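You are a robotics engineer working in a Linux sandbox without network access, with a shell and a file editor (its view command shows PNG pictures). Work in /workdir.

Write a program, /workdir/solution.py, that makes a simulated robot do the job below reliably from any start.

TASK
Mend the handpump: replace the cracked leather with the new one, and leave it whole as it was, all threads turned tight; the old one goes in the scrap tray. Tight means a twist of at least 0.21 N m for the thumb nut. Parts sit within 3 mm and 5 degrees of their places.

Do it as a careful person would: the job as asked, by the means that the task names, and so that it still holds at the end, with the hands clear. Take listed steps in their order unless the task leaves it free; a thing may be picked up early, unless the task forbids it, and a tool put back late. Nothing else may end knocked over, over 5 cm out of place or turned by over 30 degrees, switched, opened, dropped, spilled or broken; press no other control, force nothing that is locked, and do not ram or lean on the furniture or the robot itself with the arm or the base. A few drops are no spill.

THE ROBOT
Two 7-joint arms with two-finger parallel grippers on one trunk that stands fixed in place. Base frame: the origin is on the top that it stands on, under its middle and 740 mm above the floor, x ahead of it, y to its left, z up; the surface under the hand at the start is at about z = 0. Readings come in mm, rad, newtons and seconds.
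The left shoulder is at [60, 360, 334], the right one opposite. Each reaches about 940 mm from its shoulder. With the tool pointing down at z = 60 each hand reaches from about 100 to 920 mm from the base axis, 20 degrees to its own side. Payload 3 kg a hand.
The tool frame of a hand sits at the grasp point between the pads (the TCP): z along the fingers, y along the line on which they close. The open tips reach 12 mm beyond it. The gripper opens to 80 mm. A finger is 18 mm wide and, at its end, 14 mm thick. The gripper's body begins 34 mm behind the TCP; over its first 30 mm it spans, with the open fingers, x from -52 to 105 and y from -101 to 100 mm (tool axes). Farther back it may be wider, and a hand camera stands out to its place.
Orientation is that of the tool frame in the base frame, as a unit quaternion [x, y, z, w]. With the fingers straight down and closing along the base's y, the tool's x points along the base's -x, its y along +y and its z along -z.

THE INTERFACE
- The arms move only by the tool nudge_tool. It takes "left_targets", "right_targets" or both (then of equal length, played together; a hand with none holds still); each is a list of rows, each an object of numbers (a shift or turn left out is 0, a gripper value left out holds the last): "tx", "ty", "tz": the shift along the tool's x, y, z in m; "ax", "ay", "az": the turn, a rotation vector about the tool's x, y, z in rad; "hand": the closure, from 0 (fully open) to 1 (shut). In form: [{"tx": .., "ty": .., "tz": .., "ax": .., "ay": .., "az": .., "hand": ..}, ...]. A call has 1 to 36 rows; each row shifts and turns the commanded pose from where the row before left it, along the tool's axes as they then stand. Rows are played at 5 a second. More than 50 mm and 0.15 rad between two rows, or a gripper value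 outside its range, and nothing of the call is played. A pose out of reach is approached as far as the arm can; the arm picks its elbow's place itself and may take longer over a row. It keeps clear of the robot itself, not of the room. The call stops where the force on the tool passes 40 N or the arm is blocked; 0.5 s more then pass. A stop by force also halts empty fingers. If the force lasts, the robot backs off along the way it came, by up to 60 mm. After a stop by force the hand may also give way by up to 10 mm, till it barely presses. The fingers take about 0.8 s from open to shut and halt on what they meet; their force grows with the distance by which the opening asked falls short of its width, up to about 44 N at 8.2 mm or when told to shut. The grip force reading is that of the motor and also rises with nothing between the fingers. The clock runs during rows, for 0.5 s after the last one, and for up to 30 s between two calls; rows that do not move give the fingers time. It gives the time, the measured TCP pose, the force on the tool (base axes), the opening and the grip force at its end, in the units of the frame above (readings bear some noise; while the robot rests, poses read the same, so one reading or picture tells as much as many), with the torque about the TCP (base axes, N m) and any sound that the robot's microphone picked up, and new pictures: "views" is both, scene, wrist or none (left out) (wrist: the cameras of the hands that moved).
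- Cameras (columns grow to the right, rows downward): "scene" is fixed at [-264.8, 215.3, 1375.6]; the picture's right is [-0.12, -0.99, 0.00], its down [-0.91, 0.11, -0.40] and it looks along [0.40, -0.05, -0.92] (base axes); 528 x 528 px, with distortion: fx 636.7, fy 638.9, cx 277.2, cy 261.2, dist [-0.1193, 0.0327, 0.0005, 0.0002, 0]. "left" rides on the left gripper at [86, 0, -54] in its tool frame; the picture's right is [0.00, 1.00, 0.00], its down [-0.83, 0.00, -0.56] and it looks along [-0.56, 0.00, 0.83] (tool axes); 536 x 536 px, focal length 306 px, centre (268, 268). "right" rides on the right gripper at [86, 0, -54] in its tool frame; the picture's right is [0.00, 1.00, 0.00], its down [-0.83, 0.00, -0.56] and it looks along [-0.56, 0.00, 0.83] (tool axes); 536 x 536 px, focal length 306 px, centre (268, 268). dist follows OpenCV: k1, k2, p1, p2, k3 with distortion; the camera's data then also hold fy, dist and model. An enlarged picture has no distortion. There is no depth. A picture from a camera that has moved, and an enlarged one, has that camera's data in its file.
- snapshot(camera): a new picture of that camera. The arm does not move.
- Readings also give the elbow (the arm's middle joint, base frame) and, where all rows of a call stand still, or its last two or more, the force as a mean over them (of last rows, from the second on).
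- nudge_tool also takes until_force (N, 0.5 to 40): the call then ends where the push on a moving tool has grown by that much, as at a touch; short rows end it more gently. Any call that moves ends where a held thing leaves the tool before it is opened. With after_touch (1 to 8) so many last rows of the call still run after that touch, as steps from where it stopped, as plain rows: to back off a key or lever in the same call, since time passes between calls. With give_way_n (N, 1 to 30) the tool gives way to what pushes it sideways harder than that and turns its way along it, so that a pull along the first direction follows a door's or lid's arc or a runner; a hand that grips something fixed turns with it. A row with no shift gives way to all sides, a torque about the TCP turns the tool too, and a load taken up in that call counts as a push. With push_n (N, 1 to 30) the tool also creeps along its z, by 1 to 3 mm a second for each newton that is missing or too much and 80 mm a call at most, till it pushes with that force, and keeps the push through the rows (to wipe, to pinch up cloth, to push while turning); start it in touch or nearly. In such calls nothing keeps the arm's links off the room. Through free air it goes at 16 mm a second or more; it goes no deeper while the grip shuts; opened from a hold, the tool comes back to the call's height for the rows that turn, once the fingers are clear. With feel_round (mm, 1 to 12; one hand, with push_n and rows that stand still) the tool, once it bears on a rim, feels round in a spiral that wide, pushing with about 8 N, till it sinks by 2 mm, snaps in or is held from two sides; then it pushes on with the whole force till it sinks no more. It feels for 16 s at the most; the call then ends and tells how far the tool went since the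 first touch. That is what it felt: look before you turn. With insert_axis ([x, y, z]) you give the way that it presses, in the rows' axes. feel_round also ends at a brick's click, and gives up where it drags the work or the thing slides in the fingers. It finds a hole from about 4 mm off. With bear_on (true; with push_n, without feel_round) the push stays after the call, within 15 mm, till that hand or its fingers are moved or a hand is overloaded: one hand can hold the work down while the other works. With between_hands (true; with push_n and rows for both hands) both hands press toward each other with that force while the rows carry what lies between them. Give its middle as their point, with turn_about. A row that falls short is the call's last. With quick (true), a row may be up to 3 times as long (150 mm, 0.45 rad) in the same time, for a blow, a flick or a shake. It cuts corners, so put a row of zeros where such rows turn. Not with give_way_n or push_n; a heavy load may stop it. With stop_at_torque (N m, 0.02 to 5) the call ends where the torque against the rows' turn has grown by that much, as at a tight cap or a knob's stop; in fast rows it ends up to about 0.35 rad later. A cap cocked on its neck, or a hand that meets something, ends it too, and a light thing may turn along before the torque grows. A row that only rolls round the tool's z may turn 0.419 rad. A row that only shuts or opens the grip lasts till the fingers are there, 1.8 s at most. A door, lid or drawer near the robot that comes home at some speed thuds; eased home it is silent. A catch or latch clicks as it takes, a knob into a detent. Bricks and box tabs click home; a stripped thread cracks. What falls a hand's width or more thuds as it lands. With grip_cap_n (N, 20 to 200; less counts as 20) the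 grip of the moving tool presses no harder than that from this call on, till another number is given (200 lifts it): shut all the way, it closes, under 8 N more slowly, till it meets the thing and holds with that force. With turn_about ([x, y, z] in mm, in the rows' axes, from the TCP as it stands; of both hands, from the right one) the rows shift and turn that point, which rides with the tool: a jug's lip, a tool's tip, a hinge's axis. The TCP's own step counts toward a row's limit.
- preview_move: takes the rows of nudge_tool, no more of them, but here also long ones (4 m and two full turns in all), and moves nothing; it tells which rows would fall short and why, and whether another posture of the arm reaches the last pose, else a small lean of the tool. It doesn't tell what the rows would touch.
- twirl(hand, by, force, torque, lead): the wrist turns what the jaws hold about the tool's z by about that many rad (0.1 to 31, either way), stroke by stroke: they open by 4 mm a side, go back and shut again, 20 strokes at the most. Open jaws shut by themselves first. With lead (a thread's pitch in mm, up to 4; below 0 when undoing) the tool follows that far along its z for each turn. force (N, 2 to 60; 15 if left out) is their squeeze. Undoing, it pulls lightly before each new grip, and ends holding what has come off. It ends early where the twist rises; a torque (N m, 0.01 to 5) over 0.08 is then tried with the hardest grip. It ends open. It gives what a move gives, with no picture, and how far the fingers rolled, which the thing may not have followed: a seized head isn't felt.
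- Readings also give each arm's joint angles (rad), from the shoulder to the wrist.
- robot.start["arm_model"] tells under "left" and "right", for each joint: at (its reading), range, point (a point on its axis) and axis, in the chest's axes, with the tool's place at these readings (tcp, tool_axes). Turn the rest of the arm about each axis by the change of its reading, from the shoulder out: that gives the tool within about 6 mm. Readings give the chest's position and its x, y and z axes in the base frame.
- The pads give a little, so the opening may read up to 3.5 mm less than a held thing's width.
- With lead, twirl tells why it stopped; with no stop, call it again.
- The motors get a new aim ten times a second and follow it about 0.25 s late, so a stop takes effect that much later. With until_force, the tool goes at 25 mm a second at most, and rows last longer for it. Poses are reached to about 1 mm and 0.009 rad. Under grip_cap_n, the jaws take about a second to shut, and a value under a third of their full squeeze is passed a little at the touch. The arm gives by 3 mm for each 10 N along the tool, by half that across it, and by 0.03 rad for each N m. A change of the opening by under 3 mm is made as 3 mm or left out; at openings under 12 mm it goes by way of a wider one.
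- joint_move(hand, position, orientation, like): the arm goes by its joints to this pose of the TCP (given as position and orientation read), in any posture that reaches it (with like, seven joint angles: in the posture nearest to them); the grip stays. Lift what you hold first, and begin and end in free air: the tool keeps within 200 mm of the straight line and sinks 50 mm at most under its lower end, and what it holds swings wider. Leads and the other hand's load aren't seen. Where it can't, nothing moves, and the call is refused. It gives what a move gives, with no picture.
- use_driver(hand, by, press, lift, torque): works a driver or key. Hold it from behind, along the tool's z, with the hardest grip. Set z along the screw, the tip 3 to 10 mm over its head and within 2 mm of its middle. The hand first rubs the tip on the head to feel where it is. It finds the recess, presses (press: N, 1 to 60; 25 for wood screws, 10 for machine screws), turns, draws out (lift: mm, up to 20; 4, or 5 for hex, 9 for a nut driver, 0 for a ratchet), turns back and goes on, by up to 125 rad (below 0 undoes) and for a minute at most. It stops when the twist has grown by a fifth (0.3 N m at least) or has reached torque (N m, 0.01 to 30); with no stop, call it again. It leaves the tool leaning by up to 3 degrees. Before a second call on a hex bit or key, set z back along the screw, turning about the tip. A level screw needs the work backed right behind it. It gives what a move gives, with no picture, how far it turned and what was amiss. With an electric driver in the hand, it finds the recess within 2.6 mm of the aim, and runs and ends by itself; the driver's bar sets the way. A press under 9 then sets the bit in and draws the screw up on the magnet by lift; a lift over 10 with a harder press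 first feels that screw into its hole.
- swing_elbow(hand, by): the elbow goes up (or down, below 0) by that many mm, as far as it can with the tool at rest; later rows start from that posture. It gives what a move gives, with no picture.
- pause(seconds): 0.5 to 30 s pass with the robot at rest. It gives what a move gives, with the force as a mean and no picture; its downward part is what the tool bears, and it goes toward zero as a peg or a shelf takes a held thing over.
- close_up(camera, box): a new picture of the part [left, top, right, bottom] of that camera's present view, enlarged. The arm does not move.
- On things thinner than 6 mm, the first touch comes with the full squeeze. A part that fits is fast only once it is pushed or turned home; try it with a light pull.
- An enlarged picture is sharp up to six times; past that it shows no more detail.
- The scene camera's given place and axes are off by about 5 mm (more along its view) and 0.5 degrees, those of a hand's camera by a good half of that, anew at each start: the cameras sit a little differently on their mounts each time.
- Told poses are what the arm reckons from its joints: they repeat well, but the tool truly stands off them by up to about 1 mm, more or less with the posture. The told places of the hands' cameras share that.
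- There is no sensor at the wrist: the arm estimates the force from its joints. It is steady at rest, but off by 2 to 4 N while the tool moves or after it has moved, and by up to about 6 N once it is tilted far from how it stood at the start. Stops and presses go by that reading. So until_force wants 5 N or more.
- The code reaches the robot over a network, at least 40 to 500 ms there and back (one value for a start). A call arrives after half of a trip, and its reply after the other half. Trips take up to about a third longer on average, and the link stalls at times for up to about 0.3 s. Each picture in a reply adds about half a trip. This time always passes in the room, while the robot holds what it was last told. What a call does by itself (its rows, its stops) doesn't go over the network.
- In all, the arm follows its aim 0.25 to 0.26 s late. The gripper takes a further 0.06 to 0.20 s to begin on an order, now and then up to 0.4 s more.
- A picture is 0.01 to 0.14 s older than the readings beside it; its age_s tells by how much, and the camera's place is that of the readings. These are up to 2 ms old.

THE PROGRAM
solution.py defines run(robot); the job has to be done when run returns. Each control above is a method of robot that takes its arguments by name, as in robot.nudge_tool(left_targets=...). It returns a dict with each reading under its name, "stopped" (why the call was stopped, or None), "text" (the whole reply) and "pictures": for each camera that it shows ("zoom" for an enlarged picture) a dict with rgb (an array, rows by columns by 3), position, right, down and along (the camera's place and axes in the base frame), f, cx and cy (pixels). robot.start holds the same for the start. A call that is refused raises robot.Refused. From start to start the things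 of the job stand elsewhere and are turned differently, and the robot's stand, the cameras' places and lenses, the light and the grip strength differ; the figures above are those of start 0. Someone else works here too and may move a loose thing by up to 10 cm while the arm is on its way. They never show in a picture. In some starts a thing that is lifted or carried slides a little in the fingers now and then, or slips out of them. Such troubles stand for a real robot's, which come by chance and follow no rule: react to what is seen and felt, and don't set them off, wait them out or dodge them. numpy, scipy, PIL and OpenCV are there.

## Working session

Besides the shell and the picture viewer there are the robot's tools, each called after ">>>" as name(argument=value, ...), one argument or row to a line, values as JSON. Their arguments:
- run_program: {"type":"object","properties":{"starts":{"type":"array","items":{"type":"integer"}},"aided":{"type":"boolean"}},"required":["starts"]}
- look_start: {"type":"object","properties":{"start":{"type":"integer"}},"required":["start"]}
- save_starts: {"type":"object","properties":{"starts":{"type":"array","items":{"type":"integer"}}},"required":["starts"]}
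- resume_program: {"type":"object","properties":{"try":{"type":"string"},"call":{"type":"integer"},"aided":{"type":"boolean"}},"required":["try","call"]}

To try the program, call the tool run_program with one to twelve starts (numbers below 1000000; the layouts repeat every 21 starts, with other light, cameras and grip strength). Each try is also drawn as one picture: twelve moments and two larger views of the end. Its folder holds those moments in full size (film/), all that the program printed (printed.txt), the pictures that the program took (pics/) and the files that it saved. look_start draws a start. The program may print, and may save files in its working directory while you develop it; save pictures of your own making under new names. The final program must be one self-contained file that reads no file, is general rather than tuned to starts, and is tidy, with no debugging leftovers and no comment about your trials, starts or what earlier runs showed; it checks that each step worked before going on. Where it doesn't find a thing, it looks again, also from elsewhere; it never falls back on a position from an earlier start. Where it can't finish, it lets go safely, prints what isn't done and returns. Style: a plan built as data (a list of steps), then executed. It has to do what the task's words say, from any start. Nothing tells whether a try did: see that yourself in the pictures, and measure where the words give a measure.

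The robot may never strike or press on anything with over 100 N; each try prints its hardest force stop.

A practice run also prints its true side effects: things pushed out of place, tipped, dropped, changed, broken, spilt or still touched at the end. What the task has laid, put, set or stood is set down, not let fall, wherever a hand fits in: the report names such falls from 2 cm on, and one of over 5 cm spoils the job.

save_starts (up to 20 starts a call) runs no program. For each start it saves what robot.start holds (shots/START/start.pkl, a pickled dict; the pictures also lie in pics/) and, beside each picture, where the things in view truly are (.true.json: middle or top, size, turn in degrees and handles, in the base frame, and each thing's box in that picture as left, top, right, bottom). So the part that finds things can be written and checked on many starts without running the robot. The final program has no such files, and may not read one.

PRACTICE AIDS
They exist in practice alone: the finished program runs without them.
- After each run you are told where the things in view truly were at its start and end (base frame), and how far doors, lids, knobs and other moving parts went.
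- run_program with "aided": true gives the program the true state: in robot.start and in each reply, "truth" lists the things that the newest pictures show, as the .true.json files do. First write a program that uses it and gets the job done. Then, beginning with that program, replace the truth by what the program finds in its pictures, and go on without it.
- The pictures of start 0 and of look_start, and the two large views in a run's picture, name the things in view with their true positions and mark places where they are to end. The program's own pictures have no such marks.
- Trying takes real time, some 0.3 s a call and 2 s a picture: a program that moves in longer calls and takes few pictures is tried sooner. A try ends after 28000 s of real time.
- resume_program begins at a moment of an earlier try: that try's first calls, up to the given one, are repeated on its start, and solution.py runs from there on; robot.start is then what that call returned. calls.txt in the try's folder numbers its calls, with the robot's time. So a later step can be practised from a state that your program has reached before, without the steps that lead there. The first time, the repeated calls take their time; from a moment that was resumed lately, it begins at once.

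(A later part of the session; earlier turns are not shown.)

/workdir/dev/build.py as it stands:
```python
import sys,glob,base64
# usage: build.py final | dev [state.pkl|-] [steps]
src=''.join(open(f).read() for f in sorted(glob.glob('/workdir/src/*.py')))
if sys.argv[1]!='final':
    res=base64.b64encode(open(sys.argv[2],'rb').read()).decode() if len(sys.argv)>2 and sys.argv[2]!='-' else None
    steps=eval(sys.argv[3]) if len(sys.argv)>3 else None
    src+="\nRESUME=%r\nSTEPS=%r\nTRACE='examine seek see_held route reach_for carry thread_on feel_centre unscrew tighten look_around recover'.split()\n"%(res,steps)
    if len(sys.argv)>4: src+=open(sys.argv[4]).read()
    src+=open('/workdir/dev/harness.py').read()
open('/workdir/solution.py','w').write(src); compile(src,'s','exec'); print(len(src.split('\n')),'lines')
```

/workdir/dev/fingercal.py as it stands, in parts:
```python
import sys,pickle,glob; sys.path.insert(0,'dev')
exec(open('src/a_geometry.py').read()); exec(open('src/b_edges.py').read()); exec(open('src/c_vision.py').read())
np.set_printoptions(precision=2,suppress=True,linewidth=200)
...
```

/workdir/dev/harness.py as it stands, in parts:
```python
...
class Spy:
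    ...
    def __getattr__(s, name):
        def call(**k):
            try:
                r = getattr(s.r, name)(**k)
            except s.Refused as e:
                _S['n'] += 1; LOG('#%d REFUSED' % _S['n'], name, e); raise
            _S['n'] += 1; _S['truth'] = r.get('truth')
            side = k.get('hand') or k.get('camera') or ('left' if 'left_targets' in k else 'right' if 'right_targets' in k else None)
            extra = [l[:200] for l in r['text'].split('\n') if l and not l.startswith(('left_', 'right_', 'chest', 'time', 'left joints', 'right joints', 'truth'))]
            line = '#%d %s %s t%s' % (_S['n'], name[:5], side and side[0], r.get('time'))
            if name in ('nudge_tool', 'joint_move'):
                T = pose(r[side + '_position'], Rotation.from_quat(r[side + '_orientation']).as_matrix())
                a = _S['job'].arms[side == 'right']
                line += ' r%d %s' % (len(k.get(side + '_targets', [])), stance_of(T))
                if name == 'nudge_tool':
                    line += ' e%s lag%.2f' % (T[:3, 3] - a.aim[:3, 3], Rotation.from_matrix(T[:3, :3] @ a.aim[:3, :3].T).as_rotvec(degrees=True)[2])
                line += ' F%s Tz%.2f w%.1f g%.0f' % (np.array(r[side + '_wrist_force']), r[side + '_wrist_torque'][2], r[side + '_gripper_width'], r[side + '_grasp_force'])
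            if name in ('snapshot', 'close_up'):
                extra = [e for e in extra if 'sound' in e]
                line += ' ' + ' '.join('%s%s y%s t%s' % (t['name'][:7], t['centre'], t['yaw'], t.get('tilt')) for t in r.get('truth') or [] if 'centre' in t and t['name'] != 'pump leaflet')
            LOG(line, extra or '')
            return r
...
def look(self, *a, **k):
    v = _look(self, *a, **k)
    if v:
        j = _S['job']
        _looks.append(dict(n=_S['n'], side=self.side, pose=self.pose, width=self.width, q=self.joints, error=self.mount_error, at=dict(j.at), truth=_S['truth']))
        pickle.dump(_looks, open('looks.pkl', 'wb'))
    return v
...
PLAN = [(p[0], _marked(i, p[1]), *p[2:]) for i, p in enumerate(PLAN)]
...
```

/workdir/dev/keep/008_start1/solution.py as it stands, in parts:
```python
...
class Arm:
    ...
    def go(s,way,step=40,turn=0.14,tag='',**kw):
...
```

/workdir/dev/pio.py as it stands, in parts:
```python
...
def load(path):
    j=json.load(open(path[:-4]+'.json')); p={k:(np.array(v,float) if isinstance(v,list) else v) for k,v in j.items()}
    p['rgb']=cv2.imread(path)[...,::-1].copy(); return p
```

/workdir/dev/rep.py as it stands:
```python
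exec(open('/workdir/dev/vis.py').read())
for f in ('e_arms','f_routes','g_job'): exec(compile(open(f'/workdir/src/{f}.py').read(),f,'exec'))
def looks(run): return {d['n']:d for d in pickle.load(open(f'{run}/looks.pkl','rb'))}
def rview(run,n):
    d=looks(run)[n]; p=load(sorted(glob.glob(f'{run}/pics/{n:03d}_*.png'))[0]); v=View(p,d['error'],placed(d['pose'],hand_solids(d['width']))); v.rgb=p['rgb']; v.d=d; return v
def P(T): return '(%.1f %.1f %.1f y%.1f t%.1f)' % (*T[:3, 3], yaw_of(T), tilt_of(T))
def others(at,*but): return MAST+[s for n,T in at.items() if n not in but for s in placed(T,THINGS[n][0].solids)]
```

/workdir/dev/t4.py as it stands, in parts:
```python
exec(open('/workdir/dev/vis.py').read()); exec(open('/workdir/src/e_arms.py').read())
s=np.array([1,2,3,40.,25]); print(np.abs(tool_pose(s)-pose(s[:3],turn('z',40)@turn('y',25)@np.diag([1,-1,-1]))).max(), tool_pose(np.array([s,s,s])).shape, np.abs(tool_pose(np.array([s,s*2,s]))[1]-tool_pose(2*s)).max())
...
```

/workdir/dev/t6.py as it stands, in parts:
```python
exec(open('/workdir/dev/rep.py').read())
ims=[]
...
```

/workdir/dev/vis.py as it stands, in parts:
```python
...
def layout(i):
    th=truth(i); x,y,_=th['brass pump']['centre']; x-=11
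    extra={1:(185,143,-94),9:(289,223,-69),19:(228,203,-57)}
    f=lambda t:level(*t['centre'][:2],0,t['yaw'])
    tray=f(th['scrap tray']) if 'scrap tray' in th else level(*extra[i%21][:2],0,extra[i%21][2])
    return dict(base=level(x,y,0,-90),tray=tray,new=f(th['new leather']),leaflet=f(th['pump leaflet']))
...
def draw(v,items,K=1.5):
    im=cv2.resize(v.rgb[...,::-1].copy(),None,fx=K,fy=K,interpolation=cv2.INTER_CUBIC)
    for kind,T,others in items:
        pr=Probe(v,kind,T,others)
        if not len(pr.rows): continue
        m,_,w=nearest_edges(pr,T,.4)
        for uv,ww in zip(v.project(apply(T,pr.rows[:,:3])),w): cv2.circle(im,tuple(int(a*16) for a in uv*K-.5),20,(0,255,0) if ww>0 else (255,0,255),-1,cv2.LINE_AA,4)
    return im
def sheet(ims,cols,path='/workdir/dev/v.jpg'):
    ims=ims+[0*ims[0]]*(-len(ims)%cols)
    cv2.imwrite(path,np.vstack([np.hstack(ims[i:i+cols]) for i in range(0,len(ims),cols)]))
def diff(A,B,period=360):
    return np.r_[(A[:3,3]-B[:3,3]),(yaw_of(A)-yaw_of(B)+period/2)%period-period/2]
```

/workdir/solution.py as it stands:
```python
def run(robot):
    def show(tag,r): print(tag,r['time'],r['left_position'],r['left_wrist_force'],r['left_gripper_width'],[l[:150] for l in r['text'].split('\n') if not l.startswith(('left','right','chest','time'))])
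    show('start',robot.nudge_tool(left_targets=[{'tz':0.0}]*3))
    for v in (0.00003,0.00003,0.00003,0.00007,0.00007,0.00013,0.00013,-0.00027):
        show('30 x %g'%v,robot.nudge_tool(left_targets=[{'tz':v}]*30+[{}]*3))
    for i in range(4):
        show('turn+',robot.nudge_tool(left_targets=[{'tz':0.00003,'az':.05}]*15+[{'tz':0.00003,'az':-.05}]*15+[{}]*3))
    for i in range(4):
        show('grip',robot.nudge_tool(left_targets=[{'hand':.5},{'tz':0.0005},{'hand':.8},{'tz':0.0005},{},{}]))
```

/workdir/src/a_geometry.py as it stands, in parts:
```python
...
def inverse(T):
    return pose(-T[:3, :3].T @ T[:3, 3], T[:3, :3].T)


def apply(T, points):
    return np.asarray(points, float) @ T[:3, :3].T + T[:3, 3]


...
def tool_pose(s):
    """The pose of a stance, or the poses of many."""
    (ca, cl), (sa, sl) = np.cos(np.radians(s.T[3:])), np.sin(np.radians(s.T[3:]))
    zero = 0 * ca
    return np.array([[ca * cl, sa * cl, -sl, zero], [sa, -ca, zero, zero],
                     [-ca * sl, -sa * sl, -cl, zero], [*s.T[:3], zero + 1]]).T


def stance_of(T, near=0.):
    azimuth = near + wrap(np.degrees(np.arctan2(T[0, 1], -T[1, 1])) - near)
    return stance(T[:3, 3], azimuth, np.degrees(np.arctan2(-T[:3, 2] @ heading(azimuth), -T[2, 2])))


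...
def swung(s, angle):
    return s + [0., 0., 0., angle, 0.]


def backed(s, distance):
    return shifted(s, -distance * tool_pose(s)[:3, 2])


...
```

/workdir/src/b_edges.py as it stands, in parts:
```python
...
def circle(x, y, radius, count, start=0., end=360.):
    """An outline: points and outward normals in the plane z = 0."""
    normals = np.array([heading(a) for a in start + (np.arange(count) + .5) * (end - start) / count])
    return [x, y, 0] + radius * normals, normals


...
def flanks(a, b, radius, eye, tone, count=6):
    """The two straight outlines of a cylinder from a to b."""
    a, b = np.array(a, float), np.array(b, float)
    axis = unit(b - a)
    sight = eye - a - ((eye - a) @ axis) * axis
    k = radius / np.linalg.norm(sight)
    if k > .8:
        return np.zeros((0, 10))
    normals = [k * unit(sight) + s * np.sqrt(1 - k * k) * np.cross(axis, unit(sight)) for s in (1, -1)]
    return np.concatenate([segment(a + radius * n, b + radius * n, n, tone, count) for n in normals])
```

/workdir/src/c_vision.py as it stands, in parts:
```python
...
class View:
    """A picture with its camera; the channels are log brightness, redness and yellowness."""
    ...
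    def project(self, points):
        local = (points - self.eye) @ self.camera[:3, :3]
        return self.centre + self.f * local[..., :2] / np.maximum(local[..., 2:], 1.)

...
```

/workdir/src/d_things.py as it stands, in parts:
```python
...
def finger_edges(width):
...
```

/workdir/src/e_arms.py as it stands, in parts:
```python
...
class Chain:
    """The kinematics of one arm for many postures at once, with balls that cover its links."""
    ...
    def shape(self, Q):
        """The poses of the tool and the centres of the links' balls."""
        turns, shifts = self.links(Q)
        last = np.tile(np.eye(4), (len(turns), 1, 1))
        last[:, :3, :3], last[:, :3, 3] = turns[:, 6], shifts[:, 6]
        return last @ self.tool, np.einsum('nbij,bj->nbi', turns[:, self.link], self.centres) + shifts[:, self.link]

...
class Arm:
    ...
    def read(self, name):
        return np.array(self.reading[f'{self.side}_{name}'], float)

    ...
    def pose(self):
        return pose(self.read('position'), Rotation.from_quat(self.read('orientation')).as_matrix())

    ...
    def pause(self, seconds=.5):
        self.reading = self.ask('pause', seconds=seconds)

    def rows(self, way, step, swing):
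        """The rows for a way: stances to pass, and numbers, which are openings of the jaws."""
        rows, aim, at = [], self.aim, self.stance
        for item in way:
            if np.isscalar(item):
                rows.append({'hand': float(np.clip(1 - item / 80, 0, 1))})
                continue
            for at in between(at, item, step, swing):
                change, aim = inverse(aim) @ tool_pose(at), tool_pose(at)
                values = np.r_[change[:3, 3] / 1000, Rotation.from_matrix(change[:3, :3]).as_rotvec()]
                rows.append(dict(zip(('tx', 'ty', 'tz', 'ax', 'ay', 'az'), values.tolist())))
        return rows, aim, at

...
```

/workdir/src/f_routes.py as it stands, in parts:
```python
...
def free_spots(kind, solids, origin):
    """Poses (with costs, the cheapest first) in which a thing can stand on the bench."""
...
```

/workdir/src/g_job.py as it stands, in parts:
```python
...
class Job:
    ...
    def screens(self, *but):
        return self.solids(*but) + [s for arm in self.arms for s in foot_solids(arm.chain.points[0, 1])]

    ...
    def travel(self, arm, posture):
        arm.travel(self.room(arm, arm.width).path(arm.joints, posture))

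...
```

```bash
cd /workdir
python3 - <<'EOF'
import re
p='src/e_arms.py'; s=open(p).read()
s=s.replace("""                change, aim = inverse(aim) @ tool_pose(at), tool_pose(at)
                values = np.r_[change[:3, 3] / 1000, Rotation.from_matrix(change[:3, :3]).as_rotvec()]
""","""                change = inverse(aim) @ tool_pose(at)
                values = np.r_[change[:3, 3] / 1000, Rotation.from_matrix(change[:3, :3]).as_rotvec()].round(4)
                aim = aim @ pose(1000 * values[:3], Rotation.from_rotvec(values[3:]).as_matrix())
""")
s=s.replace('''"""The rows for a way: stances to pass, and numbers, which are openings of the jaws."""''','''"""The rows for a way: stances to pass, and numbers, which are openings of the jaws.

        The robot keeps four decimals of a row, so each row makes up for the rounding of the last.
        """''')
open(p,'w').write(s)
p='src/b_edges.py'; s=open(p).read()
s=s.replace("k = radius / np.linalg.norm(sight)","k = radius / max(np.linalg.norm(sight), radius)")
open(p,'w').write(s)
p='dev/harness.py'; s=open(p).read()
s=s.replace("""line += ' ' + ' '.join('%s%s y%s t%s' % (t['name'][:7], t['centre'], t['yaw'], t.get('tilt')) for t in r.get('truth') or [] if 'centre' in t and t['name'] != 'pump leaflet')""",
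"""now = ['%s[%g %g %g] y%g t%g' % (t['name'][:7], *t['centre'], t['yaw'], t.get('tilt') or 0) for t in r.get('truth') or [] if 'centre' in t]
                line += ' ' + ' '.join(x for x in now if x not in _S.setdefault('told', set())); _S['told'].update(now)""")
open(p,'w').write(s)
p='dev/rep.py'; s=open(p).read()
s=s.replace("d=looks(run)[n]; p=load(sorted(glob.glob(f'{run}/pics/{n:03d}_*.png'))[0]);","L=looks(run); d=L[n]; p=load(sorted(glob.glob(f'{run}/pics/*.png'))[list(L).index(n)-len(L)]);")
open(p,'w').write(s)
EOF
for s in 1 4 9; do echo == $s; grep -v "snaps\|close \|r29\|r2[0-9] " runs/011_start$s/log.txt | cut -c1-200 | head -48; done
```

```text
== 1
=== step 0 () after call 0
#1 joint l t2.3 r0 [ 427.1   191.3   436.9  -178.67  -16.13] F[-1.  -0.8  1. ] Tz-0.13 w80.0 g0 
#2 joint l t4.0 r0 [ 297.9   301.3   472.5  -179.71  -30.98] F[ 0.6 -1.5  0.8] Tz-0.02 w80.0 g0 
#3 joint r t5.9 r0 [ 297.6  -301.6   472.5   179.75  -30.96] F[-0.5 -1.4 -0.7] Tz-0.29 w80.0 g0 
#4 nudge l t7.9 r2 [ 297.8   302.    472.5  -179.73  -31.08] e[ 0.01  0.15 -0.32] lag0.03 F[ 1.2 -2.6 -0.2] Tz-0.07 w80.0 g0 
      fit calibrate 1 (297.0 301.7 473.4 y170.1 t145.5) share 1.00 n 96 moved [ 1.06 -0.56 -0.29] err [0.07 0.1  0.05 0.14 0.26 0.21]
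#6 nudge r t9.8 r2 [ 297.8  -301.8   472.7   179.71  -30.98] e[ 0.07  0.04 -0.24] lag-0.08 F[-0.5 -1.4 -0.5] Tz-0.29 w80.0 g0 
      fit calibrate 1 (297.3 -300.0 471.2 y-169.9 t145.6) share 0.99 n 95 moved [-0.57  1.25  1.95] err [0.07 0.1  0.05 0.14 0.26 0.21]
   > examine . handpump (185.7 -66.9 0.0 y-90.0 t0.0) -> (185.6 -67.3 0.0 y-90.4 t0.0) share 0.71 n 169 [0.4s]
   > seek handpump . . -> True [5.7s]
   > examine . tray (185.7 142.4 -0.0 y85.8 t0.0) -> (183.8 143.5 0.0 y86.2 t0.0) share 0.98 n 61 [0.2s]
   > seek tray . . -> True [2.7s]
   > examine . new leather (120.4 -229.6 -0.0 y174.0 t0.0) -> (119.3 -229.4 -0.0 y-6.1 t0.0) share 0.85 n 84 [0.2s]
   > seek new leather . . -> True [2.5s]
   > examine . leaflet (516.1 -235.7 0.0 y-86.4 t0.0) -> (516.3 -235.6 0.0 y-86.4 t0.0) share 0.76 n 84 [0.2s]
   > seek leaflet . . -> True [4.6s]
=== step 1 ('right nut', 'bench') after call 23
   > route right nut (186.0 -129.1 79.0 y-89.9 t0.0) . -> Route left c6.6 half 34 near [ 186.   -129.12   96.5   -64.85   25.  ] far [ 270.  -240.    17.5  -65.    25. ] [1.3s]
#24 nudge l t39.2 r1 [ 297.8   302.    472.4  -179.73  -31.08] e[ 0.01  0.15 -0.42] lag0.03 F[ 1.3 -2.3 -0.2] Tz-0.06 w40.2 g0 
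#25 joint l t42.2 r0 [386.5  206.8  314.6   90.92 -29.54] F[-0.9 -1.8  1.4] Tz-0.06 w40.2 g0 
#26 joint l t44.9 r0 [338.8   31.5  140.4  -38.83  34.41] F[-1.3 -2.4  2.7] Tz-0.19 w40.2 g0 
#27 joint l t46.6 r0 [327.8  -19.9  126.8  -61.59  42.16] F[-2.  -1.7 -0.1] Tz-0.29 w40.2 g0 
#28 joint l t48.5 r0 [ 265.5  -177.6   141.8   -73.82    6.33] F[-0.3 -0.4  0.9] Tz0.01 w40.2 g0 
#29 joint l t50.2 r0 [ 198.4  -155.6   160.    -64.88   24.96] F[-1.7 -1.4  0.6] Tz-0.25 w40.2 g0 
   > examine . right nut (186.0 -129.1 79.0 y-89.9 t0.0) -> (182.1 -129.5 79.0 y-89.9 t0.0) share 0.66 n 25 [0.1s]
#31 nudge l t51.9 r1 [ 192.1  -150.2   145.6   -64.89   25.11] e[ 0.11  0.3  -0.75] lag-0.04 F[-1.3 -1.9  1.7] Tz-0.09 w40.2 g0 
#32 nudge l t55.0 r11 [ 181.6  -129.1    96.3   -64.88   24.96] e[-0.51  0.36 -0.2 ] lag-0.03 F[-1.3 -2.3  1.7] Tz-0.39 w40.2 g0 
   > reach_for left right nut . -> [ 182.11 -129.46   96.5   -64.85   25.  ] (7.8 -0.3 15.5 y27.2 t155.0) [0.4s]
#33 nudge l t58.2 r9 [ 181.9  -129.8    96.5   -30.91   25.19] e[-0.21 -0.34 -0.  ] lag-0.06 F[0.2 2.8 4.6] Tz-0.11 w27.7 g36 
#34 nudge l t62.5 r13 [ 185.9  -130.6    96.1   -98.78   25.07] e[ 3.79 -1.14 -0.4 ] lag0.07 F[ 5.2 -3.4  2.1] Tz-0.33 w26.9 g36 
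   > feel_centre left right nut [ 182.11 -129.46   96.5   -64.85   25.  ] 34.0 -> [ 185.67 -132.06   96.5   -64.85   25.  ] [0.0s]
#35 nudge l t66.0 r13 [ 184.2  -131.4    96.6   -31.15   25.31] e[-1.47  0.66 -3.14] lag-0.30 F[-2.4 -2.9 -8.3] Tz-0.16 w26.9 g36 
   !! unscrew left right nut [ 182.11 -129.46   96.5   -64.85   25.  ] 34.0 -> the right nut does not come off
Traceback (most recent call last):
  File "solution.py", line 1427, in run
    _run(spy)
    ~~~~^^^^^
  File "solution.py", line 1316, in run
    step(job, *arguments)
    ~~~~^^^^^^^^^^^^^^^^^
  File "solution.py", line 1412, in g
    return step(job, *a)
  File "solution.py", line 1268, in take_off
    held = self.unscrew(arm, name, grip, route.half)
  File "solution.py", line 1371, in g
    r = f(self, *a, **k)
  File "solution.py", line 1221, in unscrew
    raise Trouble(f'the {name} does not come off')
== 4
=== step 0 () after call 0
#1 joint l t1.4 r0 [ 451.8   289.3   434.7  -178.21  -14.9 ] F[1.7 0.3 0.9] Tz0.00 w79.9 g0 
#2 joint l t2.9 r0 [ 297.2   302.2   472.7  -179.76  -30.71] F[1.7 0.3 2.2] Tz-0.06 w79.9 g0 
#3 joint r t4.4 r0 [ 433.5  -250.1   420.2   178.24  -15.76] F[0.5 1.3 0.5] Tz0.03 w79.9 g0 
#4 joint r t5.8 r0 [ 297.4  -302.1   473.    179.82  -30.87] F[ 0.4  1.2 -0.4] Tz-0.07 w79.9 g0 
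#5 nudge l t6.8 r2 [ 297.5   302.3   472.4  -179.62  -30.88] e[-0.2   0.41 -0.49] lag0.20 F[1.8 0.5 2.3] Tz-0.05 w79.9 g0 
      fit calibrate 1 (293.1 303.8 472.2 y170.1 t145.5) share 1.00 n 96 moved [3.98 1.47 1.89] err [0.06 0.1  0.05 0.14 0.26 0.21]
#7 nudge r t8.1 r2 [ 297.6  -302.    473.    179.95  -30.95] e[-0.14 -0.27  0.18] lag0.14 F[ 0.4  1.3 -0.4] Tz-0.06 w79.9 g0 
      fit calibrate 1 (299.5 -300.8 473.4 y-169.9 t145.5) share 1.00 n 96 moved [-1.69  1.25 -0.97] err [0.07 0.1  0.05 0.13 0.26 0.21]
   > examine . handpump (190.3 31.1 0.0 y-89.4 t0.0) -> (186.1 32.0 0.0 y-90.1 t0.0) share 0.73 n 184 [0.4s]
   > seek handpump . . -> True [5.8s]
   > examine . tray (360.2 245.0 -0.0 y95.3 t0.0) -> (363.1 241.1 -0.0 y94.1 t0.0) share 0.68 n 42 [0.2s]
   > seek tray . . -> True [2.6s]
   > examine . new leather (256.2 -246.4 -0.0 y92.6 t0.0) -> (256.2 -246.6 -0.0 y-87.4 t0.0) share 0.96 n 95 [0.2s]
   > seek new leather . . -> True [2.5s]
   > examine . leaflet (476.7 -180.1 0.0 y-87.4 t0.0) -> (477.0 -180.0 0.0 y-87.5 t0.0) share 0.86 n 101 [0.2s]
   > seek leaflet . . -> True [4.4s]
=== step 1 ('right nut', 'bench') after call 24
   > route right nut (190.0 -31.5 79.0 y-89.7 t0.0) . -> Route left c5.9 half 45 near [190.   -31.46  96.5  -74.74  25.  ] far [  90.  -150.    17.5  -45.    25. ] [1.8s]
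#25 nudge l t30.6 r1 [ 297.5   302.3   472.3  -179.62  -30.88] e[-0.2   0.41 -0.59] lag0.20 F[1.8 0.4 2.4] Tz-0.05 w40.0 g0 
#26 joint l t33.0 r0 [378.4  226.7  420.3  112.17  -9.62] F[1.  0.5 1.3] Tz0.00 w40.0 g0 
#27 joint l t35.1 r0 [419.3  102.9  373.6   38.23  -9.11] F[-0.4  1.3  0.8] Tz0.00 w40.0 g0 
#28 joint l t37.1 r0 [381.4  -60.3  334.8  -40.18 -10.98] F[0.4 1.  0.5] Tz-0.01 w40.0 g0 
#29 joint l t38.6 r0 [268.1  -70.2  141.8  -84.55   7.88] F[0.6 0.8 1.9] Tz-0.05 w40.0 g0 
#30 joint l t40.0 r0 [197.7  -59.5  160.   -74.65  24.69] F[0.3 0.8 0.3] Tz-0.02 w40.0 g0 
   > examine . right nut (190.0 -31.5 79.0 y-89.7 t0.0) -> (185.4 -28.1 79.0 y-89.7 t0.0) share 0.68 n 26 [0.1s]
#32 nudge l t41.0 r1 [191.5  -50.3  146.6  -74.64  24.78] e[-0.06  0.18  0.25] lag0.10 F[0.2 0.7 0.4] Tz0.05 w40.0 g0 
#33 nudge l t43.8 r11 [185.2  -27.8   96.7  -74.64  24.78] e[-0.24  0.26  0.2 ] lag0.10 F[ 1.  -1.   0.8] Tz0.09 w40.0 g0 
   > reach_for left right nut . -> [185.44 -28.06  96.5  -74.74  25.  ] (7.7 -0.1 15.9 y16.6 t155.2) [0.5s]
#34 nudge l t47.0 r10 [184.2  -30.4   96.6  -29.66  24.85] e[-1.24 -2.34  0.1 ] lag0.07 F[-3.4 -9.   0.4] Tz-0.07 w27.0 g47 
#35 nudge l t52.2 r16 [ 187.9   -28.7    96.4  -119.77   25.24] e[ 2.46 -0.64 -0.1 ] lag-0.04 F[ 8.4 -2.1  0.5] Tz0.01 w27.0 g47 
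   > feel_centre left right nut [185.44 -28.06  96.5  -74.74  25.  ] 45.0 -> [186.26 -31.57  96.5  -74.74  25.  ] [0.0s]
#36 nudge l t56.0 r16 [184.8  -30.6   96.7  -29.7   25.23] e[-1.46  0.97 -3.11] lag0.04 F[-2.2  1.6 -7. ] Tz-0.11 w26.6 g47 
   !! unscrew left right nut [185.44 -28.06  96.5  -74.74  25.  ] 45.0 -> the right nut does not come off
Traceback (most recent call last):
  File "solution.py", line 1427, in run
    _run(spy)
    ~~~~^^^^^
  File "solution.py", line 1316, in run
    step(job, *arguments)
    ~~~~^^^^^^^^^^^^^^^^^
  File "solution.py", line 1412, in g
    return step(job, *a)
  File "solution.py", line 1268, in take_off
    held = self.unscrew(arm, name, grip, route.half)
  File "solution.py", line 1371, in g
    r = f(self, *a, **k)
  File "solution.py", line 1221, in unscrew
== 9
=== step 0 () after call 0
#1 joint l t1.6 r0 [ 437.3   301.1   419.   -178.03  -15.08] F[1.3 0.6 0.3] Tz0.13 w80.0 g0 ['head pan, tilt: [-0.093, 1.201]']
#2 joint l t3.1 r0 [ 297.4   301.7   473.1  -179.61  -30.75] F[0.6 1.5 1.2] Tz-0.02 w80.0 g0 ['head pan, tilt: [-0.093, 1.201]']
#3 joint r t5.1 r0 [321.8  -17.8  460.9  174.51 -22.71] F[-1.   0.7 -0.4] Tz-0.13 w80.0 g0 ['head pan, tilt: [-0.093, 1.201]']
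#4 joint r t7.0 r0 [ 107.     88.5   579.2  -177.19  -51.46] F[-2.2  0.9 -0.2] Tz0.02 w80.0 g0 ['head pan, tilt: [-0.093, 1.201]']
#5 joint r t8.7 r0 [ 268.4   -86.9   524.6  -178.86  -35.95] F[-1.5  0.4  0.2] Tz-0.02 w80.0 g0 ['head pan, tilt: [-0.093, 1.201]']
#6 joint r t10.2 r0 [ 297.8  -302.3   472.7   179.68  -31.  ] F[-3.3  0.7  1.5] Tz0.06 w80.0 g0 ['head pan, tilt: [-0.093, 1.201]']
#7 nudge l t11.5 r2 [ 297.4   301.8   473.1  -179.61  -30.78] e[-0.34  0.01  0.1 ] lag0.25 F[-0.9  1.2  1. ] Tz-0.04 w80.0 g0 ['head pan, tilt: [-0.093, 1.201]']
      fit calibrate 1 (295.8 299.5 473.9 y169.8 t145.7) share 1.00 n 96 moved [ 1.37 -2.38  0.78] err [0.06 0.1  0.05 0.14 0.26 0.21]
#9 nudge r t13.3 r2 [ 297.8  -302.1   472.6   179.76  -31.06] e[-0.01 -0.19 -0.32] lag-0.00 F[-3.3  1.1  1.6] Tz0.04 w80.0 g0 ['head pan, tilt: [-0.093, 1.201]']
      fit calibrate 1 (296.3 -304.8 476.5 y-170.1 t145.5) share 1.00 n 96 moved [ 3.5  -1.32 -3.21] err [0.06 0.1  0.05 0.13 0.26 0.21]
   > examine . handpump (184.8 30.7 0.0 y-90.3 t0.0) -> (184.9 30.7 0.0 y-89.9 t0.0) share 0.71 n 173 [0.4s]
   > seek handpump . . -> True [5.4s]
   > examine . tray (288.3 223.3 -0.0 y110.7 t0.0) -> (286.7 224.3 -0.0 y110.8 t0.0) share 0.98 n 61 [0.2s]
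   > seek tray . . -> True [2.8s]
   > examine . new leather (112.2 -160.1 -0.0 y61.2 t0.0) -> (112.2 -160.0 -0.0 y61.2 t0.0) share 0.84 n 82 [0.2s]
   > seek new leather . . -> True [2.5s]
   > examine . leaflet (371.9 -317.3 0.0 y-102.3 t0.0) -> (371.9 -317.4 0.0 y-102.4 t0.0) share 0.71 n 90 [0.2s]
   > seek leaflet . . -> True [4.5s]
=== step 1 ('right nut', 'bench') after call 26
   > route right nut (185.0 -31.6 79.0 y-90.0 t0.0) . -> Route left c6.4 half 45 near [185.04 -31.57  96.5  -75.01  25.  ] far [ 210.  -180.    17.5  -75.    25. ] [4.6s]
#27 nudge l t43.8 r1 [297.5  301.7  473.   179.92 -30.82] e[-0.24 -0.09 -0.  ] lag-0.23 F[-0.9  0.9  0.9] Tz-0.12 w40.0 g0 ['head pan, tilt: [-0.093, 1.201]']
#28 joint l t46.5 r0 [359.6  160.7  383.4   91.72  -7.87] F[1.2 1.3 1.3] Tz0.03 w40.0 g0 ['head pan, tilt: [-0.093, 1.201]']
#29 joint l t49.0 r0 [306.9  -17.9  279.7   -5.59  15.39] F[2.2 0.4 2. ] Tz0.16 w40.0 g0 ['head pan, tilt: [-0.093, 1.201]']
#30 joint l t50.5 r0 [251.9  -28.2  211.3  -43.58  21.33] F[1.5 0.9 2.3] Tz0.13 w40.0 g0 ['head pan, tilt: [-0.093, 1.201]']
#31 joint l t52.1 r0 [192.5 -60.2 160.1 -75.   25.3] F[ 1.6 -0.1  1.2] Tz0.22 w40.0 g0 ['head pan, tilt: [-0.093, 1.201]']
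   > examine . right nut (185.0 -31.6 79.0 y-90.0 t0.0) -> (185.3 -30.6 79.0 y-90.0 t0.0) share 0.71 n 27 [0.0s]
#33 nudge l t53.6 r1 [190.9  -53.   145.8  -75.17  25.22] e[-0.45  0.09 -0.55] lag-0.16 F[ 1.6 -0.1  1.7] Tz0.10 w40.0 g0 ['head pan, tilt: [-0.093, 1.201]']
#34 nudge l t56.6 r11 [185.2  -30.1   96.6  -75.17  25.22] e[-0.13  0.54  0.1 ] lag-0.16 F[ 2.5 -1.4  1.1] Tz0.15 w40.0 g0 ['head pan, tilt: [-0.093, 1.201]']
   > reach_for left right nut . -> [185.33 -30.64  96.5  -75.01  25.  ] (8.0 0.0 15.7 y16.3 t154.8) [0.2s]
#35 nudge l t60.1 r10 [185.6  -31.2   96.7  -29.78  24.73] e[ 0.27 -0.56  0.2 ] lag0.23 F[-0.3 -2.4  1.8] Tz0.04 w27.0 g45 ['head pan, tilt: [-0.093, 1.201]']
#36 nudge l t64.7 r16 [ 187.    -31.4    96.8  -120.21   25.03] e[ 1.67 -0.76  0.3 ] lag-0.20 F[ 5.9 -2.   2.7] Tz0.06 w26.5 g45 ['head pan, tilt: [-0.093, 1.201]']
   > feel_centre left right nut [185.33 -30.64  96.5  -75.01  25.  ] 45.0 -> [186.74 -31.85  96.5  -75.01  25.  ] [0.0s]
#37 nudge l t68.7 r16 [185.9  -31.9   97.   -30.04  24.88] e[-0.84 -0.05 -2.81] lag-0.03 F[ 4.6 -0.3 -6.1] Tz0.30 w26.2 g45 ['head pan, tilt: [-0.093, 1.201]']
   !! unscrew left right nut [185.33 -30.64  96.5  -75.01  25.  ] 45.0 -> the right nut does not come off
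Traceback (most recent call last):
  File "solution.py", line 1427, in run
    _run(spy)
    ~~~~^^^^^
  File "solution.py", line 1316, in run
    step(job, *arguments)
    ~~~~^^^^^^^^^^^^^^^^^
  File "solution.py", line 1412, in g
    return step(job, *a)
  File "solution.py", line 1268, in take_off
    held = self.unscrew(arm, name, grip, route.half)
  File "solution.py", line 1371, in g
    r = f(self, *a, **k)
```

```bash
cd /workdir && mkdir -p dev/keep/r11 && cat > dev/t7.py <<'EOF'
exec(open('/workdir/dev/rep.py').read())
ims=[]
for s in (0,1,4,9):
    run=f'runs/011_start{s}'; L=looks(run); n=list(L)[-1]; v=rview(run,n); B=layout(s)['base']; T=B@SEATS['right nut']
    at={k:B@SEATS[k] for k in ('pump','left nut')}; at['base']=B
    f=fit([v],NUT,T,(6,6,0,0,0,0),(5,5,.01,.01,.01,.01),others(at)); print(s,diff(f.pose,T),f.share,f.count,f.error, v.eye)
    ims.append(draw(v,[(NUT,T,others(at))],1.2))
sheet(ims,2)
EOF
OMP_NUM_THREADS=1 python3 dev/t7.py
```

```text
0 [-1.23  0.36 -0.   -0.  ] 0.7105263157894737 27 [0.18 0.1  0.01 0.01 0.01 0.01] [ 224.76 -115.86  171.23]
1 [-3.9   2.54  0.    0.  ] 0.6578947368421053 25 [0.18 0.12 0.01 0.01 0.01 0.01] [ 239.29 -246.49  173.  ]
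4 [-0.27  4.04  0.   -0.  ] 0.6842105263157895 26 [0.16 0.1  0.01 0.01 0.01 0.01] [ 224.3  -153.57  176.53]
9 [-0.66  1.37  0.   -0.  ] 0.7105263157894737 27 [0.17 0.09 0.01 0.01 0.01 0.01] [ 216.73 -158.2   173.98]
```

View /workdir/dev/v.jpg

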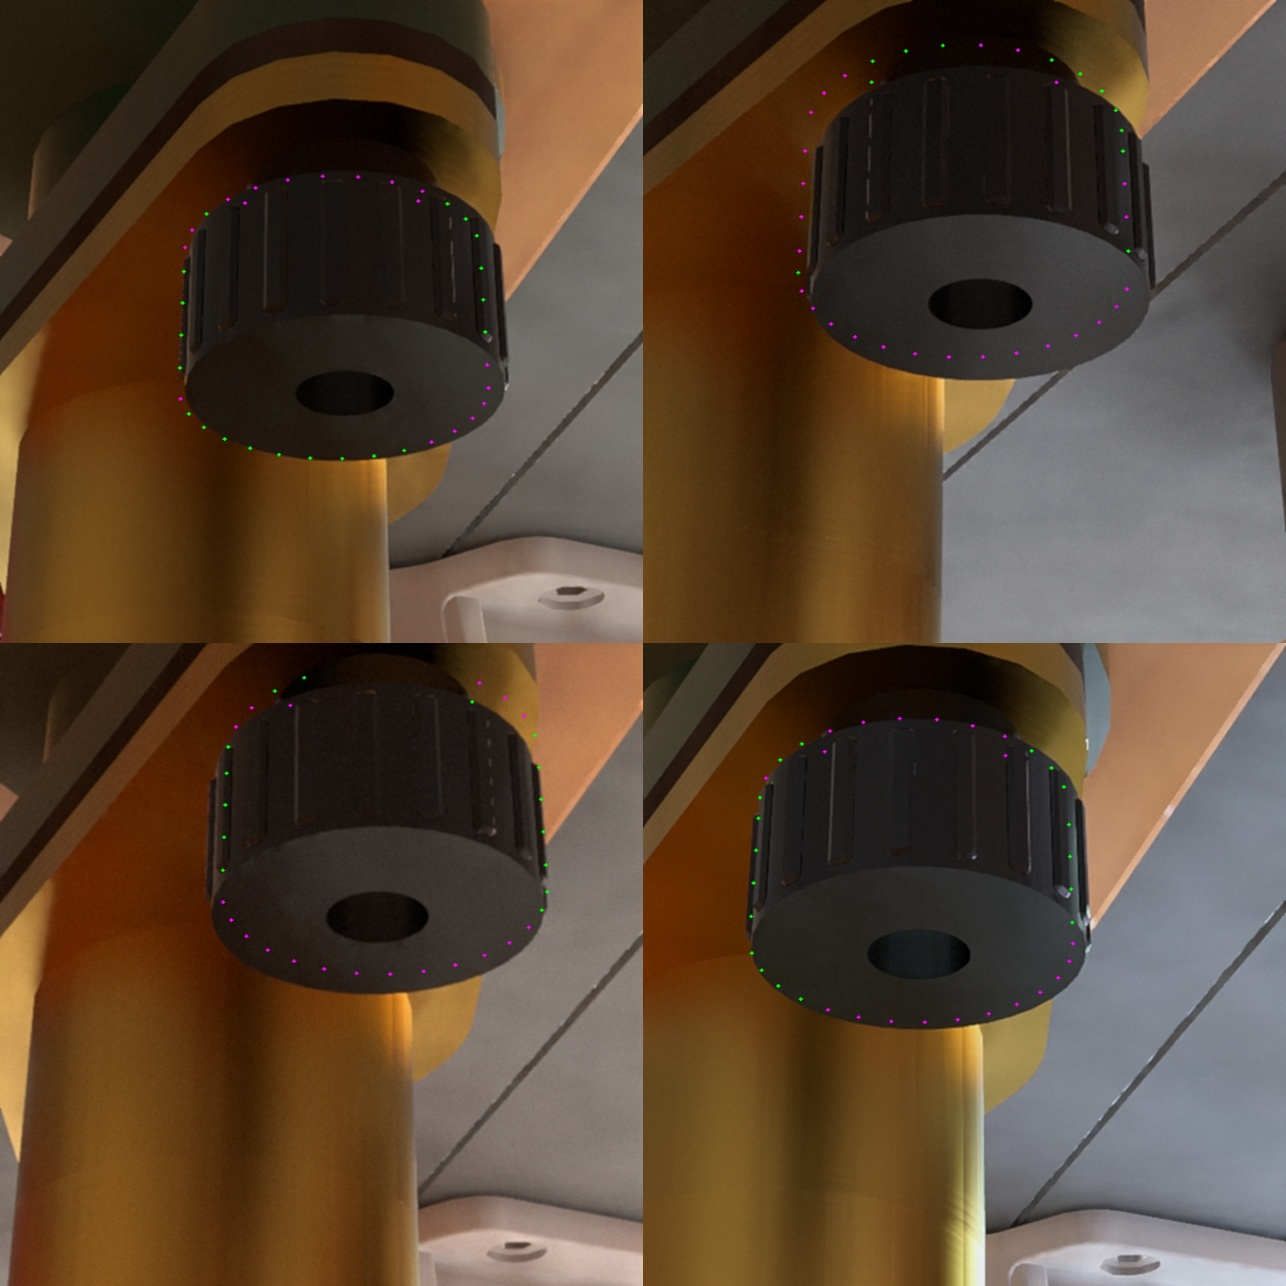

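```bash
cd /workdir && cat > dev/t8.py <<'EOF'
exec(open('/workdir/dev/rep.py').read())
import json
for s in (0,1,4,9):
    run=f'runs/011_start{s}'; L=looks(run); fs=sorted(glob.glob(f'{run}/pics/*.png'))
    for k in (0,-1):
        n=list(L)[k]; d=L[n]; f=fs[list(L).index(n)-len(L)]; p=load(f); v=View(p)
        M=inverse(d['pose'])@v.camera
        print(s,n,f[-14:],M[:3,3],Rotation.from_matrix(M[:3,:3]).as_rotvec(degrees=True),p['f'],p['cx'],p['cy'],d['error'][:3,3],Rotation.from_matrix(d['error'][:3,:3]).as_rotvec(degrees=True))
print(open(f[:-3]+'json').read())
EOF
OMP_NUM_THREADS=1 python3 dev/t8.py
```

```text
0 5 s/006_left.png [ 85.68  -0.97 -54.32] [-26.72 -26.73  86.99] 306.1 268.0 268.0 [0. 0. 0.] [0. 0. 0.]
0 29 s/035_zoom.png [ 86.83  -0.3  -54.64] [-26.99 -26.74  87.07] 1464.8 258.4 229.7 [ 0.16 -4.53 -3.96] [ 0.17 -0.07  0.25]
1 5 s/006_left.png [ 87.22  -0.11 -53.72] [-26.81 -26.74  86.92] 306.1 268.0 268.0 [0. 0. 0.] [0. 0. 0.]
1 30 s/038_zoom.png [ 86.04   0.89 -53.94] [-26.95 -26.91  86.91] 1464.8 272.8 215.4 [0.7  0.91 0.76] [ 0.12 -0.06  0.07]
4 6 s/007_left.png [ 87.19   0.03 -54.04] [-26.81 -26.65  87.16] 306.1 268.0 268.0 [0. 0. 0.] [0. 0. 0.]
4 31 s/037_zoom.png [ 85.79   0.49 -54.09] [-26.94 -26.89  87.08] 1464.8 268.0 215.4 [-1.29  4.2   0.73] [-0.1  -0.13 -0.05]
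9 8 s/010_left.png [ 86.3   -1.06 -53.82] [-26.89 -26.72  87.04] 306.1 268.0 268.0 [0. 0. 0.] [0. 0. 0.]
9 32 s/039_zoom.png [ 86.78   0.08 -54.74] [-26.83 -26.65  86.85] 1464.8 263.2 229.7 [1.89 1.75 0.05] [ 0.11  0.19 -0.26]
{"position": [218.8, -158.6, 172.5], "right": [-0.9648, -0.263, -0.0005], "down": [-0.134, 0.4902, 0.8613], "along": [-0.2263, 0.831, -0.5081], "f": 1464.8, "cx": 263.2, "cy": 229.7, "age_s": 0.044}
```

```bash
cd /workdir && cat > dev/x1.py <<'EOF'

def _x(job,*a):
    name='right nut'; kind=NUT
    route = job.route(name, job.at[name], free_spots(kind, job.screens(), job.at[name])); arm=route.arm
    arm.go([40.])
    job.travel(arm, route.near.posture); arm.stance = stance_of(arm.aim, route.near.gate[3])
    c=apply(job.at[name],10*UP)
    def both():
        arm.look(c,28); arm.look()
    both(); arm.pause(1.); both(); arm.pause(1.); both()
    g=route.near.grip
    for s in (backed(g,40),backed(swung(g,25),70),backed(swung(g,-25),70),backed(g,70)):
        arm.go([s]); both(); arm.pause(1.); both()
PLAN[1:]=[('x',_x)]
def run(robot):
    job = Job(robot)
    for title, step, *arguments in PLAN: step(job, *arguments)
EOF
ls runs/011_start1/*.pkl; python3 dev/build.py dev runs/011_start1/state_1_23.pkl None dev/x1.py
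```

```text
runs/011_start1/looks.pkl
runs/011_start1/state_0_0.pkl
runs/011_start1/state_1_23.pkl
1452 lines
```

>>> resume_program(
  try="011_start1",
  call=23,
  aided=true,
)

```text
start 1: the program ran to its end; ended at 81 s after 40 calls; force stops 0; side effects: none; picture: runs/013_start1/film.png
truly, at the start (base frame, mm): new leather middle [120.0, -231.0, 11.0], turned -6.0 degrees; brass pump middle [197.0, -70.0, 156.0], turned -90.0 degrees; thumb nut middle [186.0, -8.0, 89.0], turned -90.0 degrees; thumb nut middle [186.0, -132.0, 89.0], turned -90.0 degrees; cracked leather middle [186.0, -70.0, 81.0], turned -90.0 degrees; scrap top [185.0, 143.0, 4.0], turned -94.0 degrees; pump leaflet middle [518.0, -236.0, 133.0], turned -86.0 degrees
truly, at the end (base frame, mm): new leather middle [120.0, -231.0, 11.0], turned -6.0 degrees; brass pump middle [197.0, -70.0, 156.0], turned -90.0 degrees; thumb nut middle [186.0, -8.0, 89.0], turned -90.0 degrees; thumb nut middle [186.0, -132.0, 89.0], turned -90.0 degrees; cracked leather middle [186.0, -70.0, 81.0], turned -90.0 degrees; scrap top [185.0, 143.0, 4.0], turned -94.0 degrees; pump leaflet middle [518.0, -236.0, 133.0], turned -86.0 degrees; scrap tray middle [185.0, 143.0, 16.0], turned -94.0 degrees
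```

```bash
cd /workdir && cut -c1-170 runs/013_start1/log.txt | grep -v "close\|snaps" | head -30; cat > dev/t8.py <<'EOF'
exec(open('/workdir/dev/rep.py').read())
run=sys.argv[1]; s=int(run.split('start')[1]); L=looks(run); fs=sorted(glob.glob(f'{run}/pics/*.png'))
B=layout(s)['base']; T=B@SEATS['right nut']; at={k:B@SEATS[k] for k in ('pump','left nut')}; at['base']=B
ch=Chain(pickle.load(open(f'shots/{s}/start.pkl','rb')),'left')
for n,d in L.items():
    v=rview(run,n); f=fs[list(L).index(n)-len(L)]; p=load(f); v0=View(p); M=inverse(d['pose'])@v0.camera
    r=fit([v],NUT,T,(6,6,0,0,0,0),(5,5,.01,.01,.01,.01),others(at))
    K=inverse(d['pose'])@ch.shape(d['q'])[0][0]
    out=f"{n} {f[-12:-4]} age {p.get('age_s')} M {M[:3,3]} {Rotation.from_matrix(M[:3,:3]).as_rotvec(degrees=True)} FK {K[:3,3]} nut {diff(r.pose,T)[:2]}"
    if 'zoom' not in f:
        v0.screens=[]; g=fit([v0],Kind(finger_edges(d['width'])),d['pose'],(8,8,8,0,0,0),(3,3,3,.01,.01,.01)); out+=f" cam-in-fingers {(inverse(g.pose)@v0.camera)[:3,3]} {g.share:.2f}"
    print(out)
EOF
OMP_NUM_THREADS=1 python3 dev/t8.py runs/013_start1
```

```text
=== step 1 () after call 25
   > route right nut (186.0 -129.1 79.0 y-89.9 t0.0) . -> Route left c6.6 half 34 near [ 186.   -129.12   96.5   -64.85   25.  ] far [ 270.  -240.    17.5  -65.    25. ] 
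#26 nudge l t39.5 r1 [ 297.8   302.2   472.4  -179.73  -31.08] e[ 0.01  0.35 -0.42] lag0.03 F[ 1.3 -2.5 -0.1] Tz-0.07 w40.2 g0 
#27 joint l t42.5 r0 [387.   206.5  314.8   90.68 -29.23] F[-2.  -1.4  3.3] Tz-0.18 w40.2 g0 
#28 joint l t45.2 r0 [338.9   31.8  140.1  -38.64  34.14] F[-1.  -1.8  1.7] Tz-0.25 w40.2 g0 
#29 joint l t46.8 r0 [327.8  -20.2  126.2  -61.54  41.97] F[-3.  -1.2  0.3] Tz-0.26 w40.2 g0 
#30 joint l t48.7 r0 [ 265.6  -176.8   141.5   -73.68    6.22] F[-0.2 -1.3  0.1] Tz0.06 w40.2 g0 
#31 joint l t50.3 r0 [ 198.7  -155.8   159.8   -64.86   24.9 ] F[-1.1 -2.   0.6] Tz-0.29 w40.2 g0 
#34 pause None t53.4 
#37 pause None t56.4 
#40 nudge l t58.8 r2 [ 192.9  -144.4   133.    -64.88   24.96] e[-0.28  0.03  0.25] lag-0.03 F[-1.5 -2.   2. ] Tz-0.17 w40.2 g0 
#43 pause None t61.8 
#46 nudge l t64.6 r4 [ 209.4  -148.4   160.1   -39.87   24.81] e[ 0.74 -0.31  0.14] lag-0.02 F[-1.8 -1.7  0.1] Tz-0.09 w40.2 g0 
#49 pause None t67.6 
#52 nudge l t70.9 r7 [ 185.7  -158.8   159.4   -89.96   24.99] e[-0.34 -0.04 -0.57] lag-0.11 F[-1.7 -1.4  1. ] Tz-0.08 w40.2 g0 
#55 pause None t74.0 
#58 nudge l t76.8 r4 [ 198.8  -155.7   160.    -64.65   25.03] e[0.25 0.19 0.01] lag0.20 F[-3.  -1.4  0.9] Tz-0.12 w40.2 g0 
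#61 pause None t79.8 
32 041_zoom age 0.109 M [ 86.22   1.03 -54.02] [-26.95 -26.88  86.99] FK [ 0.41 -0.38  0.12] nut [-4.26  2.65]
33 042_left age 0.14 M [ 86.26   0.94 -54.04] [-26.95 -26.86  86.99] FK [ 0.41 -0.38  0.12] nut [-2.6  -0.74] cam-in-fingers [ 86.25   0.54 -53.26] 1.00
35 044_zoom age 0.139 M [ 86.11   0.75 -54.2 ] [-26.97 -26.75  87.05] FK [ 0.29 -0.42  0.07] nut [-4.17  2.66]
36 045_left age 0.141 M [ 86.07   0.84 -54.18] [-26.97 -26.75  87.05] FK [ 0.29 -0.42  0.07] nut [-3.57  1.95] cam-in-fingers [ 86.22   0.49 -53.34] 1.00
38 048_zoom age 0.13 M [ 86.07   0.84 -54.18] [-26.97 -26.75  87.05] FK [ 0.29 -0.42  0.07] nut [-4.24  2.63]
39 049_left age 0.121 M [ 86.07   0.84 -54.18] [-26.97 -26.75  87.05] FK [ 0.29 -0.42  0.07] nut [-3.56  2.02] cam-in-fingers [ 86.21   0.47 -53.34] 1.00
41 051_zoom age 0.125 M [ 86.08   0.8  -53.96] [-26.97 -26.75  87.04] FK [-0.02  0.28  0.63] nut [-4.75  4.81]
42 052_left age 0.14 M [ 86.     0.89 -54.03] [-26.97 -26.75  87.04] FK [-0.02  0.28  0.63] nut [-0.95 -2.16] cam-in-fingers [ 86.35   0.42 -53.33] 0.99
44 055_zoom age 0.112 M [ 85.95   0.89 -54.13] [-26.97 -26.75  87.04] FK [0.11 0.25 0.1 ] nut [-4.81  4.94]
45 056_left age 0.127 M [ 85.95   0.89 -54.13] [-26.97 -26.75  87.04] FK [0.11 0.25 0.1 ] nut [-1.09 -1.86] cam-in-fingers [ 86.37   0.42 -53.32] 0.99
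47 058_zoom age 0.14 M [ 85.38   0.89 -53.68] [-26.88 -26.89  86.97] FK [-0.16 -0.55  0.47] nut [-3.4   2.59]
48 059_left age 0.135 M [ 85.48   0.97 -53.61] [-26.88 -26.91  86.99] FK [-0.16 -0.55  0.47] nut [-1.02 -0.32] cam-in-fingers [ 86.45   0.74 -53.2 ] 0.99
50 062_zoom age 0.141 M [ 85.4    0.8  -54.08] [-26.81 -26.75  87.05] FK [0.14 0.23 0.23] nut [-3.42  2.67]
51 063_left age 0.136 M [ 85.4    0.8  -54.08] [-26.81 -26.75  87.05] FK [0.14 0.23 0.23] nut [-0.94 -0.47] cam-in-fingers [ 86.32   0.69 -53.42] 0.99
53 065_zoom age 0.14 M [ 85.97   0.24 -54.63] [-26.94 -26.72  86.86] FK [-0.28 -0.1  -0.04] nut [-1.24  4.44]
54 066_left age 0.111 M [ 85.97   0.14 -54.63] [-26.96 -26.7   86.84] FK [-0.28 -0.1  -0.04] nut [-1.13 -6.33] cam-in-fingers [ 86.45   0.22 -53.45] 0.99
56 069_zoom age 0.117 M [ 86.1    0.51 -54.58] [-26.91 -26.77  86.99] FK [-0.3  -0.33  0.06] nut [-1.2   4.37]
57 070_left age 0.118 M [ 86.1    0.51 -54.58] [-26.91 -26.77  86.98] FK [-0.3  -0.33  0.06] nut [-1.15 -6.28] cam-in-fingers [ 86.43   0.5  -53.45] 0.98
59 072_zoom age 0.114 M [ 86.05   1.39 -54.52] [-26.76 -26.9   87.1 ] FK [-0.06  0.63  0.24] nut [-3.75  3.54]
60 073_left age 0.129 M [ 86.05   1.48 -54.41] [-26.75 -26.92  87.12] FK [-0.06  0.63  0.24] nut [-2.7   0.17] cam-in-fingers [ 86.2    0.89 -53.4 ] 1.00
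62 076_zoom age 0.118 M [ 86.     0.94 -54.23] [-26.94 -26.76  87.05] FK [ 0.24 -0.18  0.06] nut [-4.07  2.61]
63 077_left age 0.113 M [ 86.     0.94 -54.23] [-26.94 -26.76  87.05] FK [ 0.24 -0.18  0.06] nut [-2.24 -1.17] cam-in-fingers [ 86.2    0.52 -53.36] 0.99
```

```bash
cd /workdir && cat > dev/t9.py <<'EOF'
exec(open('/workdir/dev/rep.py').read())
run='runs/013_start1'; B=layout(1)['base']
ims=[]
for n in (39,45):
    v=rview(run,n); im=draw(v,[(HANDPUMP,B,[])],2.4)
    for uv in v.project(apply(v.d['pose'],finger_edges(v.d['width'])(0)[:,:3])): cv2.circle(im,tuple(int(a*16) for a in uv*2.4-.5),14,(0,255,255),-1,cv2.LINE_AA,4)
    ims.append(im[200:1200,250:1050])
sheet(ims,2)
EOF
OMP_NUM_THREADS=1 python3 dev/t9.py
```

```text
(no output)
```

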